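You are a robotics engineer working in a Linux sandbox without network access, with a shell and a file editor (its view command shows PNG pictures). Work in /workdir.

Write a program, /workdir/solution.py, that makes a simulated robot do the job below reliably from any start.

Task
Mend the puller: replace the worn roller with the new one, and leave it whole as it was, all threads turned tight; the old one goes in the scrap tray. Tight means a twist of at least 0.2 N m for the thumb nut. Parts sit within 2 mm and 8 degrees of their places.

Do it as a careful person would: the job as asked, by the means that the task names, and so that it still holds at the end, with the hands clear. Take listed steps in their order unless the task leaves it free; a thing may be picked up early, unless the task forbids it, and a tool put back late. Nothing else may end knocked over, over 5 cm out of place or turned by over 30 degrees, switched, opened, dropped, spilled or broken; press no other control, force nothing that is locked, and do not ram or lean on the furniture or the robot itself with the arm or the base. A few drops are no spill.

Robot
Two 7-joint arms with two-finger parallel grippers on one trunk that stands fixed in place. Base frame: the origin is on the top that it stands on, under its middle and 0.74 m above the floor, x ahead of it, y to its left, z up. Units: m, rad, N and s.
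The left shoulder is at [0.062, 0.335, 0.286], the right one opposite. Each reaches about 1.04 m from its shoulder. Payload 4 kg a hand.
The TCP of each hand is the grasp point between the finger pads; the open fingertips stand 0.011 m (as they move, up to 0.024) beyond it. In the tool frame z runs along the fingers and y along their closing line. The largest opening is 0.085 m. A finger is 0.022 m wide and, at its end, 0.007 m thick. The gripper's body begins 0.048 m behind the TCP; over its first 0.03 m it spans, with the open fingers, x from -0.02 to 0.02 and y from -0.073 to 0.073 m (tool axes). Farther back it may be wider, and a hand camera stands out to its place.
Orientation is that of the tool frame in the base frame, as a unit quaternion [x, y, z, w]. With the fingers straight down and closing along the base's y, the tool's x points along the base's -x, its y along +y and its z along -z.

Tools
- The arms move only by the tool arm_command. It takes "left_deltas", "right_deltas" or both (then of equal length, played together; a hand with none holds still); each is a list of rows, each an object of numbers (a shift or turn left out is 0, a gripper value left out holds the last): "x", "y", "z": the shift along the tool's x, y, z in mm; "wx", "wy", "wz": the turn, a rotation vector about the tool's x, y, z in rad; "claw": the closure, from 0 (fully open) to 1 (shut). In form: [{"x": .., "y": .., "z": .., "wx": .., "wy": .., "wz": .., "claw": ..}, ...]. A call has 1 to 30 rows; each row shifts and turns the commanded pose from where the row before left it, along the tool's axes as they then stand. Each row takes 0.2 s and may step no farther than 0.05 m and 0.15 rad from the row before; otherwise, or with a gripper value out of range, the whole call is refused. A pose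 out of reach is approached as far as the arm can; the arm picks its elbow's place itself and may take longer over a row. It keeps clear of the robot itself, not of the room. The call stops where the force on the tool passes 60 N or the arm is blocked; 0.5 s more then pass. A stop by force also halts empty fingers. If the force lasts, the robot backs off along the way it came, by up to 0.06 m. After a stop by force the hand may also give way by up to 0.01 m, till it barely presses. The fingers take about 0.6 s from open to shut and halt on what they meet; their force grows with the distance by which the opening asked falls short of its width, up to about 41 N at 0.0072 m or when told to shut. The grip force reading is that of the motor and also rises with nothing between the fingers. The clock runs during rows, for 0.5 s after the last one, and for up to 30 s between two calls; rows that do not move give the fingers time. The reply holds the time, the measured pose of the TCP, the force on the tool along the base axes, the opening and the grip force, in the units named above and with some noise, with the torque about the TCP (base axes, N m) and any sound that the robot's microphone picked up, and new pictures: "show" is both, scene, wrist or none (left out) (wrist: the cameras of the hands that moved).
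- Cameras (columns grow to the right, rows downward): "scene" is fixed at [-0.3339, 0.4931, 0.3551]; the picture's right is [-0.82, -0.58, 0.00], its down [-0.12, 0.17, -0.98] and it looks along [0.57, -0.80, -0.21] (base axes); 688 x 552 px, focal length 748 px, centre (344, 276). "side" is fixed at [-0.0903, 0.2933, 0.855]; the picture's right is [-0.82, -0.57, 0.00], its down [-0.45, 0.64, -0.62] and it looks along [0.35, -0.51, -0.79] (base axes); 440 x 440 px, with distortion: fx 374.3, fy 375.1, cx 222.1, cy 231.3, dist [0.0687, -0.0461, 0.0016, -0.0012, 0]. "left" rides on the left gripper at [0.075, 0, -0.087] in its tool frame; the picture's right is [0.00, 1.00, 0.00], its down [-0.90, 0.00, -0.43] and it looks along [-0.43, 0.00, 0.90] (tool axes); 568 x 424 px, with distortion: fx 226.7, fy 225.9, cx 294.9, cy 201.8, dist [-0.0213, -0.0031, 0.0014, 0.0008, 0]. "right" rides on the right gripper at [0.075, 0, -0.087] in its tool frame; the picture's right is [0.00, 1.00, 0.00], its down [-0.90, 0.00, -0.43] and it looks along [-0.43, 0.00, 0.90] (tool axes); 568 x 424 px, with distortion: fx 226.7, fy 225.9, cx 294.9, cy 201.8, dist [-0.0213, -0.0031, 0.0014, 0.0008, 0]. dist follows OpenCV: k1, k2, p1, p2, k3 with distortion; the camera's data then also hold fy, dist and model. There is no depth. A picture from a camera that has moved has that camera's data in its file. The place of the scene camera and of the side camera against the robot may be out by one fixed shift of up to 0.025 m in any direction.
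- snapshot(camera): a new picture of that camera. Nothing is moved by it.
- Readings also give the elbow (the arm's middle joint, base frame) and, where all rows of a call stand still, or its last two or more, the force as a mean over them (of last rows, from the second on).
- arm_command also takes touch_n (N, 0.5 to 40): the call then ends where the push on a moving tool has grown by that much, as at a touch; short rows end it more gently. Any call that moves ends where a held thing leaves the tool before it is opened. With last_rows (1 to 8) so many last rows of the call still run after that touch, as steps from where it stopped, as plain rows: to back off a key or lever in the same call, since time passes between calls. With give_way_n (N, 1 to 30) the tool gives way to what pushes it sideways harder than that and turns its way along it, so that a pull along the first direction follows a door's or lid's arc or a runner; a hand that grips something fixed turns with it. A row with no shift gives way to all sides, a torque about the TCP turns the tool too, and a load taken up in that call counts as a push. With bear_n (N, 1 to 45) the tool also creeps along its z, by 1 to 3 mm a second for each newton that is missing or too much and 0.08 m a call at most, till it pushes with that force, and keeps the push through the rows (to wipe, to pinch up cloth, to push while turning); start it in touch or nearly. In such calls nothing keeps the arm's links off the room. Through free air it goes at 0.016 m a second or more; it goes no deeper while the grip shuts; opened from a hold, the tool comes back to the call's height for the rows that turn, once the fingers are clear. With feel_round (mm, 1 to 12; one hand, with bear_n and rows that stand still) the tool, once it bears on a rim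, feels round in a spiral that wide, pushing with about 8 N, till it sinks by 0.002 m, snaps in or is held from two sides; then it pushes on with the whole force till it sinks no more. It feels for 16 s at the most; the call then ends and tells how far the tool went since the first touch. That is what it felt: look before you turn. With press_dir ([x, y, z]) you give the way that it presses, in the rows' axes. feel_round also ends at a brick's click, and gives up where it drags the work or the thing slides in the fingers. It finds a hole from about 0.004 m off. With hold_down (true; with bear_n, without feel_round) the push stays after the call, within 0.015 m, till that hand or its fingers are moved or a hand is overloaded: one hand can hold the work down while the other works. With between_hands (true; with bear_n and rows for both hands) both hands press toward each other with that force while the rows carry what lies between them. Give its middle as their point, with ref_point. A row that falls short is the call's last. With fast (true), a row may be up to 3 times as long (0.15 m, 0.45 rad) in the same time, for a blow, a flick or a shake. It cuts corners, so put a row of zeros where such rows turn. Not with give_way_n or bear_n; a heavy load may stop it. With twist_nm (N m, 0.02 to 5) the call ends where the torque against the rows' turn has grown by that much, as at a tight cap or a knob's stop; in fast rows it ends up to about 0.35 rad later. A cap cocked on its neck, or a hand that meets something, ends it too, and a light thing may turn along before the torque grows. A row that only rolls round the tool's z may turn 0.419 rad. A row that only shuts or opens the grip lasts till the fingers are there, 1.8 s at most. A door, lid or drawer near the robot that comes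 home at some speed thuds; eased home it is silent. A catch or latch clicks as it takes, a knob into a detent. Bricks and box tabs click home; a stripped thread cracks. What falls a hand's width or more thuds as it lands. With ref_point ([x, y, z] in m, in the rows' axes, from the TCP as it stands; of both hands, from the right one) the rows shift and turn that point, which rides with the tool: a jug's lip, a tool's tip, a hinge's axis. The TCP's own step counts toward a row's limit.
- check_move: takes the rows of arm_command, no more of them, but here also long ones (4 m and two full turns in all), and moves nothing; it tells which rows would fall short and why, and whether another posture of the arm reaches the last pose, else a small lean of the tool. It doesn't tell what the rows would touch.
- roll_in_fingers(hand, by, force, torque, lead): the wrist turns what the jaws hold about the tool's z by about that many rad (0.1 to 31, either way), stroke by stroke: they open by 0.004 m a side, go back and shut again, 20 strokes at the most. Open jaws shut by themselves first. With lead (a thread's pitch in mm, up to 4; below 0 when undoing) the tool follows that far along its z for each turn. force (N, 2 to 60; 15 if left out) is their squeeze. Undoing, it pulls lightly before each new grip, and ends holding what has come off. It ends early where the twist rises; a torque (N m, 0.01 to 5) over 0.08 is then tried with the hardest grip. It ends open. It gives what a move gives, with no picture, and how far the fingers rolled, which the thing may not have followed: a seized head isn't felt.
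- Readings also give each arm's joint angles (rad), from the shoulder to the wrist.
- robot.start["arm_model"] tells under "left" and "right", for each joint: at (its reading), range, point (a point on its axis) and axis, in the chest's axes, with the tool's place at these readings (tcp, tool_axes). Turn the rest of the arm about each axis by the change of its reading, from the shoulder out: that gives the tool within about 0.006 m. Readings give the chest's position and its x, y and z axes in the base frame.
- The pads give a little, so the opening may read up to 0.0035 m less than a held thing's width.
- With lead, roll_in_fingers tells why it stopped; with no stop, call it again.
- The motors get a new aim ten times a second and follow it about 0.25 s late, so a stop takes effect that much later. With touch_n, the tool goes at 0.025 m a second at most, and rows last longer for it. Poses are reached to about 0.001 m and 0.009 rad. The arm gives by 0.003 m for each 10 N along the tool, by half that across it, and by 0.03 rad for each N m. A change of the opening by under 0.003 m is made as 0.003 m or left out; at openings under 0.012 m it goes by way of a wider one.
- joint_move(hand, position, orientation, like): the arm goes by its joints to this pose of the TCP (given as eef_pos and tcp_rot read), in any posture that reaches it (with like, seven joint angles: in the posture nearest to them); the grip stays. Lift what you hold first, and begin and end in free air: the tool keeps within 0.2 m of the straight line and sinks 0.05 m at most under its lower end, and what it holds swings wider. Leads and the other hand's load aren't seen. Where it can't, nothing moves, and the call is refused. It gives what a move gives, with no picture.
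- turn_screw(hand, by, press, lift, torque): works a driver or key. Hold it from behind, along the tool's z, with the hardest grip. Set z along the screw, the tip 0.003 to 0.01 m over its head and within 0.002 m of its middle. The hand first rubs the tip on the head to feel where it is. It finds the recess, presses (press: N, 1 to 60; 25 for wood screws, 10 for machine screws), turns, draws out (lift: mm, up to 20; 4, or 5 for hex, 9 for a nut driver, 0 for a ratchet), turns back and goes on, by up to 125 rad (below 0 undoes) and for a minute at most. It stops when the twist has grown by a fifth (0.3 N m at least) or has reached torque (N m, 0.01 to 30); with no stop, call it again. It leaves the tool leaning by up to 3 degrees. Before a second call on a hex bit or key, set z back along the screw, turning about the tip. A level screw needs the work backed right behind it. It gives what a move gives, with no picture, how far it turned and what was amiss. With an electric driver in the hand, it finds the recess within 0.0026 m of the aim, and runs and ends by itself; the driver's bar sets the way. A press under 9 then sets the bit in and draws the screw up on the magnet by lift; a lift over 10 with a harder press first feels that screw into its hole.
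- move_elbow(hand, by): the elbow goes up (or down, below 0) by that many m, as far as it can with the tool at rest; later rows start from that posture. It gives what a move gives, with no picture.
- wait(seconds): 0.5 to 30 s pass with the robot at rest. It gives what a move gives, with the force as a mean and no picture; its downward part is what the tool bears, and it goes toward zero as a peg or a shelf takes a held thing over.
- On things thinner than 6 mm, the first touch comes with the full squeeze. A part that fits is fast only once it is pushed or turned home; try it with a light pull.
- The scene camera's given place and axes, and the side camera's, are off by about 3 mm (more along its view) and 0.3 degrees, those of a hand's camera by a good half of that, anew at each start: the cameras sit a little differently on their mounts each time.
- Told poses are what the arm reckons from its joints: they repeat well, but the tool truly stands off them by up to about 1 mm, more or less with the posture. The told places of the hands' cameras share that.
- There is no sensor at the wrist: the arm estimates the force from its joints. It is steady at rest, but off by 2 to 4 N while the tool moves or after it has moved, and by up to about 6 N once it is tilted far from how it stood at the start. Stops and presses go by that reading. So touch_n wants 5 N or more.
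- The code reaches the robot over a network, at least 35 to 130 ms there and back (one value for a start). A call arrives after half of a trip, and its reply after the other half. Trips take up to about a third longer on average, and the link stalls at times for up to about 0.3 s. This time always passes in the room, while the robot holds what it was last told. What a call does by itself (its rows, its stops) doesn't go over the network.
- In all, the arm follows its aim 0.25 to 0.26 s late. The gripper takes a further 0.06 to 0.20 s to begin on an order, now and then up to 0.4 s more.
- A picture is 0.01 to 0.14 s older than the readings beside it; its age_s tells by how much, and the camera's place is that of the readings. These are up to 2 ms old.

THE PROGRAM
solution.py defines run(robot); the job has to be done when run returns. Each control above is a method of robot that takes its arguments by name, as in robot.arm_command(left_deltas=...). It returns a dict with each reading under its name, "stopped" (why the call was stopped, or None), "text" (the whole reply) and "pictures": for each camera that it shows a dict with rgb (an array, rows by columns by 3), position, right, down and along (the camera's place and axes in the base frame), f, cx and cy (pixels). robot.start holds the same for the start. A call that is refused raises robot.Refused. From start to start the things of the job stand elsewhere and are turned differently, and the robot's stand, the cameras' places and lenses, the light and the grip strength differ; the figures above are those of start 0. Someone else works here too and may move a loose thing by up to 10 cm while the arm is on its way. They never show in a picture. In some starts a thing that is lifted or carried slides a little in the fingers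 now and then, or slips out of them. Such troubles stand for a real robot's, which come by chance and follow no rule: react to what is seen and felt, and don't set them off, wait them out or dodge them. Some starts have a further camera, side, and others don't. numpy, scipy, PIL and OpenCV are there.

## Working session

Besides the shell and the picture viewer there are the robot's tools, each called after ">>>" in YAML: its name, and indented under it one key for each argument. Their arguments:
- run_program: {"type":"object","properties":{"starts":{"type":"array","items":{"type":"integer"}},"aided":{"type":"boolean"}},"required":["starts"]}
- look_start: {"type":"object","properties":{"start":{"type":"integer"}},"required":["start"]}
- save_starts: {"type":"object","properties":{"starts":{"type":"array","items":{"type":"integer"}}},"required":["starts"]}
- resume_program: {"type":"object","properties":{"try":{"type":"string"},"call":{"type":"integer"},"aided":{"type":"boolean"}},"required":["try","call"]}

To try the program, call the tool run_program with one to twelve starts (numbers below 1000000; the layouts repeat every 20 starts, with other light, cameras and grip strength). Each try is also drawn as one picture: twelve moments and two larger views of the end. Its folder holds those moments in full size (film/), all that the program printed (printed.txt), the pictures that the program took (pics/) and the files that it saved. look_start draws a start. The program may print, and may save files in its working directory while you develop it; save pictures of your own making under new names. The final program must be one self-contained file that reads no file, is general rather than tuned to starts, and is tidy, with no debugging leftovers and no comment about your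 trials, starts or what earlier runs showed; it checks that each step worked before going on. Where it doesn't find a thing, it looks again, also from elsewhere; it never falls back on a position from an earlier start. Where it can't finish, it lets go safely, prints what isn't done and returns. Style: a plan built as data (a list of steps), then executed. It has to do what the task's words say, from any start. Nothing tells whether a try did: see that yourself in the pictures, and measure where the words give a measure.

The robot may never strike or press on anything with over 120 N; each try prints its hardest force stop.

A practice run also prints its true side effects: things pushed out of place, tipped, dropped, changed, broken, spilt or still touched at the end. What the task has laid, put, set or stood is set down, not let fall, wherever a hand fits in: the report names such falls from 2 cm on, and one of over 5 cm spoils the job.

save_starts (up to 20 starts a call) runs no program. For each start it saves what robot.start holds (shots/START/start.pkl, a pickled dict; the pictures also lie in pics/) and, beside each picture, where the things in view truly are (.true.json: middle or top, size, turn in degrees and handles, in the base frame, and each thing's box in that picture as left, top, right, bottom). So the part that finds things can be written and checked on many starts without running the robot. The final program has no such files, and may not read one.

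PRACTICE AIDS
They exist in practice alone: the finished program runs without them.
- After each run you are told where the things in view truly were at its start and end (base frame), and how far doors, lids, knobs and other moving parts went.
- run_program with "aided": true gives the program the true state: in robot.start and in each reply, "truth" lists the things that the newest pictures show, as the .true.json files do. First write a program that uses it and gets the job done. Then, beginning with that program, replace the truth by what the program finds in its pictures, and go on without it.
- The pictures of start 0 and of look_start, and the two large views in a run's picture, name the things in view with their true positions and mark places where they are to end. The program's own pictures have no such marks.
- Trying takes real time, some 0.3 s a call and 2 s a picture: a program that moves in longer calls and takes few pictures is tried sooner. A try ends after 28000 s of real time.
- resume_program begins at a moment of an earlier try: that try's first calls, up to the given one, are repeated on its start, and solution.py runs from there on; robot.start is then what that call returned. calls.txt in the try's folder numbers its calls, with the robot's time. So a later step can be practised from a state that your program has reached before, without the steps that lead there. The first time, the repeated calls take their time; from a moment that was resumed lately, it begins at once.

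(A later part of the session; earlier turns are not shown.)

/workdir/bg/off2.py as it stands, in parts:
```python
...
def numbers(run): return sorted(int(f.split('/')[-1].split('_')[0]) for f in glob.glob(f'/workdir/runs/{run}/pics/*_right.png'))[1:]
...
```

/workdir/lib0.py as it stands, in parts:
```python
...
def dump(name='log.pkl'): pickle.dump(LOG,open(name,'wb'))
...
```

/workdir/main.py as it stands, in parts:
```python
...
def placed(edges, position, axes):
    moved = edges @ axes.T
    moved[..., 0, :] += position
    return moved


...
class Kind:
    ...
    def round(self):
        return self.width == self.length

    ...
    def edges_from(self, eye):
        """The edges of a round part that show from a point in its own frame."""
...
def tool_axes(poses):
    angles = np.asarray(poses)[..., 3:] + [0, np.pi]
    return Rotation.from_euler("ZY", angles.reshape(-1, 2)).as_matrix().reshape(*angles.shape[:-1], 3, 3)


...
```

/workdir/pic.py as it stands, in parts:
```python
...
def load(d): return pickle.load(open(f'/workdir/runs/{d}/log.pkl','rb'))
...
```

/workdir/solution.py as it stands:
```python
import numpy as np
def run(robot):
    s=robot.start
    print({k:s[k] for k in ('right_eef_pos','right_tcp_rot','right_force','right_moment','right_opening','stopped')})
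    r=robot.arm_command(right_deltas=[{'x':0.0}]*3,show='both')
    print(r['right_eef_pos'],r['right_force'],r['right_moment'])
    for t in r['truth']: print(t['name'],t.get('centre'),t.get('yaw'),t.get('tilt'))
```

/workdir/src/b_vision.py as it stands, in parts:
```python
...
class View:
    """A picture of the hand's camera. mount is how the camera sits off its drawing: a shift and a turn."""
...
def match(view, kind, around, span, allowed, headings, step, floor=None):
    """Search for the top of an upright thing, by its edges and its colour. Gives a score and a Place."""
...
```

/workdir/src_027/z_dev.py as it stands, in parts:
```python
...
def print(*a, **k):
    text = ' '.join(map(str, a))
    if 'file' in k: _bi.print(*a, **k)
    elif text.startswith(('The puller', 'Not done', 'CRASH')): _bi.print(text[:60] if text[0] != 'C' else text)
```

>>> resume_program:
  try: "027_start304"
  call: 364
  aided: true

```text
start 304: the program ran to its end; ended at 647 s after 1 calls; force stops 0; side effects: ef cover is still touched; picture: runs/029_start304/film.png
truly, at the start (base frame, m): roller middle [0.205, -0.077, 0.015], turned 161.0 degrees; knurled wheel middle [0.24, 0.058, 0.029], turned -90.0 degrees; bearing plate middle [0.24, 0.075, 0.049], turned -90.0 degrees; large gear middle [0.24, 0.09, 0.058], turned -90.0 degrees; small gear middle [0.24, 0.058, 0.058], turned -90.0 degrees; gear cover middle [0.24, 0.075, 0.071], turned -90.0 degrees; spacer middle [0.24, 0.015, 0.06], turned -90.0 degrees; thumb nut middle [0.24, 0.135, 0.082], turned -90.0 degrees; thumb nut middle [0.24, 0.015, 0.082], turned -90.0 degrees; worn roller middle [0.24, 0.09, 0.029], turned -90.0 degrees; scrap top [0.337, -0.182, 0.004], turned -87.0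 degrees; elastic puller leaflet middle [0.518, -0.076, 0.133], turned -86.0 degrees; scrap tray middle [0.337, -0.182, 0.014], turned -87.0 degrees
truly, at the end (base frame, m): roller middle [0.24, 0.09, 0.029], turned 161.0 degrees; knurled wheel middle [0.24, 0.058, 0.029], turned -90.0 degrees; bearing plate middle [0.24, 0.075, 0.049], turned -90.0 degrees; large gear middle [0.24, 0.09, 0.058], turned -90.0 degrees; small gear middle [0.24, 0.058, 0.058], turned -79.0 degrees; gear cover middle [0.24, 0.074, 0.071], turned -91.0 degrees; spacer middle [0.24, 0.015, 0.06], turned -90.0 degrees; thumb nut middle [0.315, -0.055, 0.008], turned 54.0 degrees; thumb nut middle [0.188, 0.178, 0.008], turned 54.0 degrees; worn roller middle [0.335, -0.182, 0.019], turned -30.0 degrees; scrap top [0.337, -0.182, 0.004], turned -87.0 degrees; scrap tray middle [0.337, -0.182, 0.014], turned -87.0 degrees; elastic puller leaflet middle [0.518, -0.076, 0.133], turned -86.0 degrees; tension unit leaflet middle [0.529, 0.535, 0.133], turned -90.0 degrees
{'right_eef_pos': [0.2396, 0.0736, 0.0932], 'right_tcp_rot': [0.71, 0.704, 0.0, 0.005], 'right_force': [0.2, -1.6, 1.3], 'right_moment': [0.17, 0.04, 0.05], 'right_opening': 0.044, 'stopped': "stopped in row 2 (right hand): the force on the tool changed by as much as was asked; the commanded pose now lies on the row's line, as far along as the tool got"}
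[0.2396, 0.0736, 0.0932] [0.0, -1.2, 1.1] [0.16, 0.04, 0.03]
roller [0.24, 0.09, 0.029] 161.0 0
knurled wheel [0.24, 0.058, 0.029] -90.0 0
bearing plate [0.24, 0.075, 0.049] -90.0 0
large gear [0.24, 0.09, 0.058] -90.0 0
small gear [0.24, 0.058, 0.058] -79.0 0
gear cover [0.24, 0.074, 0.071] -91.0 0
spacer [0.24, 0.015, 0.06] -90.0 0
thumb nut [0.315, -0.055, 0.008] 54.0 0
thumb nut [0.188, 0.178, 0.008] 54.0 0
worn roller [0.335, -0.182, 0.019] -30.0 0
scrap None -87.0 None
scrap tray [0.337, -0.182, 0.014] -87.0 0
elastic puller leaflet [0.518, -0.076, 0.133] -86.0 0
tension unit leaflet [0.529, 0.535, 0.133] -90.0 0
```

>>> resume_program:
  try: "027_start309"
  call: 373
  aided: true

```text
start 309: the program ran to its end; ended at 671 s after 1 calls; force stops 0; side effects: ef cover is still touched; picture: runs/030_start309/film.png
truly, at the start (base frame, m): roller middle [0.382, -0.074, 0.015], turned -175.0 degrees; knurled wheel middle [0.29, 0.008, 0.029], turned -90.0 degrees; bearing plate middle [0.29, 0.025, 0.049], turned -90.0 degrees; large gear middle [0.29, 0.04, 0.058], turned -90.0 degrees; small gear middle [0.29, 0.008, 0.058], turned -90.0 degrees; gear cover middle [0.29, 0.025, 0.071], turned -90.0 degrees; spacer middle [0.29, 0.085, 0.06], turned -90.0 degrees; thumb nut middle [0.29, 0.085, 0.082], turned -90.0 degrees; thumb nut middle [0.29, -0.035, 0.082], turned -90.0 degrees; worn roller middle [0.29, 0.04, 0.029], turned -90.0 degrees; scrap top [0.42, -0.29, 0.004], turned -90.0 degrees; elastic puller leaflet middle [0.585, -0.035, 0.133], turned -91.0 degrees; scrap tray middle [0.42, -0.29, 0.014], turned -90.0 degrees; tension unit leaflet middle [0.579, 0.485, 0.133], turned -90.0 degrees
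truly, at the end (base frame, m): roller middle [0.29, 0.04, 0.029], turned 170.0 degrees; knurled wheel middle [0.29, 0.008, 0.029], turned -90.0 degrees; bearing plate middle [0.29, 0.025, 0.049], turned -90.0 degrees; large gear middle [0.29, 0.04, 0.058], turned -90.0 degrees; small gear middle [0.29, 0.008, 0.058], turned -70.0 degrees; gear cover middle [0.289, 0.024, 0.071], turned -90.0 degrees; spacer middle [0.29, 0.085, 0.06], turned -90.0 degrees; thumb nut middle [0.333, -0.119, 0.008], turned -125.0 degrees; thumb nut middle [0.378, 0.141, 0.008], turned 55.0 degrees; worn roller middle [0.417, -0.29, 0.019], turned -45.0 degrees; scrap top [0.42, -0.29, 0.004], turned -90.0 degrees; elastic puller leaflet middle [0.585, -0.035, 0.133], turned -91.0 degrees; scrap tray middle [0.42, -0.29, 0.014], turned -90.0 degrees; tension unit leaflet middle [0.579, 0.485, 0.133], turned -90.0 degrees
{'right_eef_pos': [0.2886, 0.0247, 0.0936], 'right_tcp_rot': [0.706, 0.708, 0.011, 0.002], 'right_force': [-1.1, -1.0, 1.5], 'right_moment': [0.18, -0.3, 0.02], 'right_opening': 0.0439, 'stopped': "stopped in row 2 (right hand): the force on the tool changed by as much as was asked; the commanded pose now lies on the row's line, as far along as the tool got"}
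[0.2886, 0.0247, 0.0936] [-1.2, -1.0, 1.5] [0.17, -0.31, 0.02]
roller [0.29, 0.04, 0.029] 170.0 0
knurled wheel [0.29, 0.008, 0.029] -90.0 0
bearing plate [0.29, 0.025, 0.049] -90.0 0
large gear [0.29, 0.04, 0.058] -90.0 0
small gear [0.29, 0.008, 0.058] -70.0 0
gear cover [0.289, 0.024, 0.071] -90.0 1
spacer [0.29, 0.085, 0.06] -90.0 0
thumb nut [0.333, -0.119, 0.008] -125.0 0
thumb nut [0.378, 0.141, 0.008] 55.0 0
worn roller [0.417, -0.29, 0.019] -45.0 0
scrap None -90.0 None
elastic puller leaflet [0.585, -0.035, 0.133] -91.0 0
scrap tray [0.42, -0.29, 0.014] -90.0 0
tension unit leaflet [0.579, 0.485, 0.133] -90.0 0
```

```bash
cd /workdir && cp final_027.py solution.py; cat slides.py; cat t_hold.py; cat runs/027_start304/pics/393_right.json | head -c 700
```

```text
import sys,glob,re; from pic import *
from scipy.spatial.transform import Rotation as R
np.set_printoptions(suppress=True,precision=1,linewidth=200)
tot=0
for d in sorted(sum([glob.glob(f'/workdir/runs/{a}*') for a in sys.argv[1:]],[])):
    try: log=load(d.split('/')[-1])['log']; notes=open(d+'/notes.txt').read()
    except Exception as e: continue
    ev=[]; holds=re.findall(r'\[(\d+) t\d+\] +hold ([a-z ]+?) \[',notes)
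    for n,name in holds:
        n=int(n); key={'new roller':'roller'}.get(name,name.replace('left ','').replace('right ','')); rel0=None; t0=log[n-1][2]['t']; last=None
        for i in range(n-1,len(log)):
            nm,k,r=log[i]
            if nm!='arm_command' or 'refused' in r: continue
            if i>=n and any('claw' in row for row in k.get('right_deltas',[])): break
            p=np.array(r['right_eef_pos']); A=R.from_quat(r['right_tcp_rot']).as_matrix()
            left='held thing left' in (r['stopped'] or '') or r['right_opening']<0.008
            ts=sorted([t for t in r.get('truth') or [] if t['name']==key],key=lambda t:np.linalg.norm(np.array(t['centre'])-p))
            if left: ev.append(f"{name} OUT at {r['t']-t0:.1f}s"); break
            if not ts or np.linalg.norm(ts[0]['centre']-p)>0.05: continue
            rel=(np.array(ts[0]['centre'])-p)@A*1000
            if rel0 is None: rel0=rel
            if np.linalg.norm(rel-rel0)>2.5: ev.append(f"{name} slid {rel-rel0} tilt {ts[0]['tilt']} at {r['t']-t0:.1f}s"); rel0=rel
    tot+=len(holds); print(d.split('/')[-1],len(holds),'; '.join(ev))
print(tot)
from t_cases import *
def one(h):
    kind=M.KINDS[h['name']]
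    if not kind.round: return None
    v=view(h['view'],h['mount']); ax=M.tool_axes([0,0,0,0,0]).T; out=[]
    eye=(M.CAMERA_PLACE-h['origin'])@ax
    full=kind.edges_from(eye)
    fore=full[abs(full[:,4,1,1])<0.85]
    for edges in (kind.edges,full,fore):
        def scene(n): return [(v,M.placed(M.placed(edges,h['origin']+n[:3],ax),v.tcp,v.tool))]
        out.append([M.fit(scene,[s,0,0,0,0],[0.003,0.0005,1e-6,1e-6,1e-6],(5,3,2,1.5),kind.blur) for s in (0,0.003,0.006,0.009)])
    return out
seen=set(); hs=[]
for h in holds:
    k=(h['run'],h['view']['n'])
    if k not in seen: seen.add(k); hs.append(h)
R=Pool(2).map(one,hs); stats={}
for h,r in zip(hs,R):
    if r is None: continue
    t=h['truth']; k=M.KINDS[h['name']]
    slide=t and (h['view']['tcp'][2]-t['centre'][2]-h['origin'][2]-k.height/2)*1000
    ms=[]
    for f in r:
        a=max([x[1] for x in f if abs(x[0][0])<=0.0015]+[0]); b=max([x[1] for x in f if abs(x[0][0])>0.0015]+[0]); ms.append((round(a,2),round(b,2)))
    if slide and abs(slide)>2: print('SLID',h['run'][-12:],h['view']['n'],h['name'],round(slide,1),ms)
    else: stats.setdefault(h['name'].split(' ',1)[1] if 'left' in h['name'] or 'right' in h['name'] else h['name'],[]).append(ms)
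for n,s in stats.items():
    s=np.array(s); print(n,len(s),'least share',s[:,:,0].min(0).tolist(),'least margins',[np.sort((s[:,i,0]-s[:,i,1]).round(2))[:4].tolist() for i in range(3)])
{"position": [0.2408, 0.1496, 0.2069], "right": [1.0, -0.0023, 0.0004], "down": [-0.0022, -0.9028, 0.4302], "along": [-0.0007, -0.4302, -0.9028], "f": 226.7, "cx": 294.9, "cy": 201.8, "fy": 225.9, "dist": [-0.0213, -0.0031, 0.0014, 0.0008, 0], "model": "radial", "age_s": 0.033}
```

```bash
cd /workdir && cat > t_sag.py <<'E'
import sys,glob,re,pickle,cv2,os,numpy as np,main as M
from multiprocessing import Pool
from scipy.spatial.transform import Rotation
np.set_printoptions(suppress=True,precision=1,linewidth=200)
def collect():
    out=[]
    for d in sorted(glob.glob('runs/02[2-6]_*')):
        log=pickle.load(open(d+'/log.pkl','rb'))['log']; mount=None; best=0; hold=None; step=''; seen=set()
        for l in open(d+'/notes.txt'):
            m=re.match(r'\[(\d+) t\d+\] +(.*)',l)
            if not m: continue
            n,x=int(m[1]),m[2]
            if x.startswith('STEP'): step=x
            h=re.match(r'hold ([a-z ]+) \[(.*?)\] lean (-?\d+)',x)
            if h: hold=(h[1],np.array(h[2].split(),float)/1000,np.radians(int(h[3])))
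            f=re.match(r'fit ([\d.]+) \[(.*)\]',x)
            if f:
                v=np.array(f[2].split(),float)/1000
                if len(v)==9 and float(f[1])>best: best,mount=float(f[1]),v[3:]
                if len(v)==5 and n not in seen:
                    seen.add(n); r=log[n-1][2]; name=hold[0]; key={'new roller':'roller'}.get(name,name.replace('left ','').replace('right ',''))
                    p=np.array(r['right_eef_pos']); ts=sorted([t for t in r.get('truth') or [] if t['name']==key],key=lambda t:np.linalg.norm(np.array(t['centre'])-p))
                    out.append(dict(run=d[5:],n=n,hold=hold,mount=mount,pic=r['pictures']['right'],tcp=p,truth=ts[0] if ts and np.linalg.norm(ts[0]['centre']-p)<0.05 else None))
    return out
def view(h): return M.View(dict(h['pic'],rgb=cv2.imdecode(h['pic']['rgb'],1)),h['tcp'],h['mount'])
def model(h):
    name,origin,lean=h['hold']; kind=M.KINDS[name]; v=view(h); axes=M.tool_axes([0,0,0,-np.pi/2,lean]).T
    edges=kind.edges_from((M.CAMERA_PLACE-origin)@axes) if kind.smooth else kind.edges
    def scene(numbers):
        a=Rotation.from_rotvec([0,*numbers[3:]]).as_matrix()@axes
        return [(v,M.placed(M.placed(edges,origin+numbers[:3],a),v.tcp,v.tool))]
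    return kind,scene
def one(h):
    kind,scene=model(h)
    doubt=[0.003,0.0005,0,0,0] if kind.round else [0.003,0.0005,0.0005,0.05,0.01]
    a=max((M.fit(scene,[s,0,0,0,0],doubt,(5,3,2,1.5),kind.blur) for s in (0,0.003,0.006,0.009)),key=lambda r:r[1])
    doubt=[0.0005,0.0005,0.003,0,0] if kind.round else [0.001,0.0005,0.003,0.05,0.01]
    b=max((M.fit(scene,[0,0,s,0,0],doubt,(5,3,2,1.5),kind.blur) for s in (0,0.003,0.006,0.009)),key=lambda r:r[1])
    return a,b
if not os.path.exists('sag.pkl'): pickle.dump(collect(),open('sag.pkl','wb'))
H=pickle.load(open('sag.pkl','rb'))
if __name__=='__main__':
    R=Pool(2).map(one,H); stats={}
    for h,(a,b) in zip(H,R):
        name,origin,lean=h['hold']; k=M.KINDS[name]; t=h['truth']; v=view(h)
        rel=t and ((np.array(t['centre'])-h['tcp'])@v.tool-origin-M.tool_axes([0,0,0,0,lean]).T@[0,0,-k.height/2])*1000
        odd=t and np.linalg.norm(rel)>2.3 or abs(a[0][0])>0.0015 or abs(b[0][2])>0.0015
        if odd: print(h['run'],h['n'],name,'true',rel,t and t['tilt'],'old',a[0]*1000,round(a[1],2),'new',b[0]*1000,round(b[1],2))
        else: stats.setdefault(name.replace('left ','').replace('right ',''),[]).append([a[0][2]*1000,b[0][2]*1000])
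    for n,s in stats.items(): s=np.array(s); print(n,len(s),'old z',s[:,0].min().round(1),s[:,0].max().round(1),'new z',s[:,1].min().round(1),s[:,1].max().round(1),s[:,1].std().round(2))
E
time python3 t_sag.py | cut -c1-200
```

```text
022_start202 227 new roller true [ 0.3 -0.1  0.2] 0 old [-0.2  0.3  0.   0.   0. ] 0.54 new [-0.8  0.2  1.7  0.   0. ] 0.63
022_start202 236 new roller true [ 0.4  0.1 -0.2] 0 old [0.  0.1 0.  0.  0. ] 0.57 new [-0.8  0.2  1.7  0.   0. ] 0.6
022_start212 344 right spacer true [0.2 0.5 0.3] 0 old [0.3 0.3 0.  0.  0. ] 0.73 new [-0.7  0.2  1.5  0.   0. ] 0.85
023_start222 297 small gear true [0.6 0.4 0.5] 0 old [9.  0.2 0.  0.  0. ] 0.33 new [-0.4 -0.3  1.7  0.   0. ] 0.5
024_start240 356 small gear true [-0.6  0.6  3.5] 0 old [ 2.3 -0.4  0.   0.   0. ] 0.54 new [ 0.1 -0.4  2.8  0.   0. ] 0.56
024_start243 755 bearing plate true [0.9 1.2 2.7] 1 old [ 0.2  0.1  1.5 17.5 -0.7] 0.9 new [ 0.2  0.1  1.9 12.8  0.7] 0.91
024_start246 377 right thumb nut true [0.  0.  0.4] 0 old [0.8 0.1 0.  0.  0. ] 0.68 new [-0.4  0.1  1.6  0.   0. ] 0.8
024_start248 540 new roller true [0.3 0.  0.1] 0 old [0.7 0.  0.  0.  0. ] 0.57 new [-0.1 -0.   1.6  0.   0. ] 0.65
024_start248 544 new roller true [ 1.1  0.6 -0.5] 0 old [0.6 0.  0.  0.  0. ] 0.58 new [-0.2  0.   1.6  0.   0. ] 0.66
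024_start248 549 new roller true [0.8 0.4 0.3] 0 old [ 0.6 -0.   0.   0.   0. ] 0.56 new [-0.2 -0.   1.5  0.   0. ] 0.63
024_start248 554 new roller true [ 0.6 -0.2  0.1] 0 old [ 0.7 -0.   0.   0.   0. ] 0.56 new [-0.3 -0.   1.6  0.   0. ] 0.65
024_start252 331 large gear true [-0.4 -0.4 -1.5] 0 old [-2.4  0.2  0.   0.   0. ] 0.45 new [-0.3  0.3 -2.6  0.   0. ] 0.35
024_start254 534 bearing plate true None None old [ 0.7  0.2 -1.6 -6.9  2.7] 0.91 new [ 0.7  0.2 -1.8 -4.9  2.4] 0.91
024_start255 565 right thumb nut true [ 0.5 -0.1  0.6] 0 old [ 0.7 -0.1  0.   0.   0. ] 0.79 new [-0.4 -0.1  1.5  0.   0. ] 0.89
024_start258 328 new roller true [-0.1 -0.1  0.1] 0 old [-0.   0.3  0.   0.   0. ] 0.63 new [-0.5  0.3  1.5  0.   0. ] 0.66
025_start270 344 bearing plate true [0.2 0.3 4. ] 2 old [ 0.2  0.2  2.  35.9  1.1] 0.81 new [-0.   0.3  2.8 26.2  3.2] 0.84
025_start276 412 left spacer true [-0.4 -0.2 -1.7] 1 old [-2.  -0.1  0.   0.   0. ] 0.76 new [-0.4  0.1 -2.2  0.   0. ] 0.72
025_start276 514 right thumb nut true [-0.1 -0.   2.5] 0 old [1.8 0.1 0.  0.  0. ] 0.59 new [-0.1 -0.1  2.8  0.   0. ] 0.9
026_start281 314 right spacer true [-0.3 -0.  -0.1] 0 old [0.4 0.  0.  0.  0. ] 0.54 new [-0.9 -0.1  1.6  0.   0. ] 0.67
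026_start283 263 bearing plate true [ 0.3  0.4 -0. ] 0 old [ 0.2  0.3 -1.3  2.5  4.5] 0.75 new [ 0.3  0.3 -1.6  4.2  3.7] 0.74
026_start286 299 left spacer true [ 0.8  0.3 -0.3] 0 old [0.2 0.2 0.  0.  0. ] 0.65 new [-0.7  0.1  1.5  0.   0. ] 0.77
026_start291 274 bearing plate true [-0.  -0.1  2.5] 1 old [-0.   0.2  1.7 19.   3.8] 0.95 new [-0.1  0.1  2.  16.1  4.5] 0.95
new roller 54 old z 0.0 0.0 new z 0.3 1.5 0.34
bearing plate 44 old z -1.1 0.9 new z -1.3 1.1 0.39
large gear 53 old z 0.0 0.0 new z -1.3 1.3 0.53
small gear 58 old z 0.0 0.0 new z -1.2 1.4 0.7
spacer 91 old z 0.0 0.0 new z -0.4 1.4 0.36
gear cover 44 old z -0.9 0.1 new z -1.0 0.2 0.24
thumb nut 84 old z 0.0 0.0 new z -0.5 1.4 0.39
real	1m8.751s
user	1m59.353s
sys	0m1.792s
```

```bash
cd /workdir && md5sum solution.py final_027.py && wc -l solution.py src/*.py && ls
```

```text
cd3958de8916e1992d1ec0af9f2c8005  solution.py
cd3958de8916e1992d1ec0af9f2c8005  final_027.py
  1549 solution.py
   256 src/a_shapes.py
   205 src/b_vision.py
   249 src/c_arm.py
   839 src/d_job.py
    93 src/z_dev.py
  3191 total
benches.pkl
bg
build.py
cases.pkl
dataset.py
dbg.py
drawb.py
ed.py
exp
final_027.py
kin.py
lib0.py
main.py
main_old.py
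mast.py
mk_benches.py
mock.py
montage.py
movers.py
nt.sh
off.py
off2.py
ov.py
pic.py
pics
rp.py
runs
sag.pkl
shots
show.py
slides.py
solution.py
src
src_014
src_019
src_020
src_021
src_022
src_024
src_025
src_026
src_027
start0
summ.py
surveys.pkl
t_260.py
t_269.py
t_ask.py
t_ask2.py
t_b.py
t_cases.py
t_el.py
t_flip.py
t_gp.py
t_hold.py
t_leak.py
t_lean.py
t_loc.py
t_map.py
t_p.py
t_post.py
t_r.py
t_s.py
t_sag.py
t_seat.py
t_sl.py
t_x.py
t_y.py
tr.py
v
vis0.py
zoom.py
```

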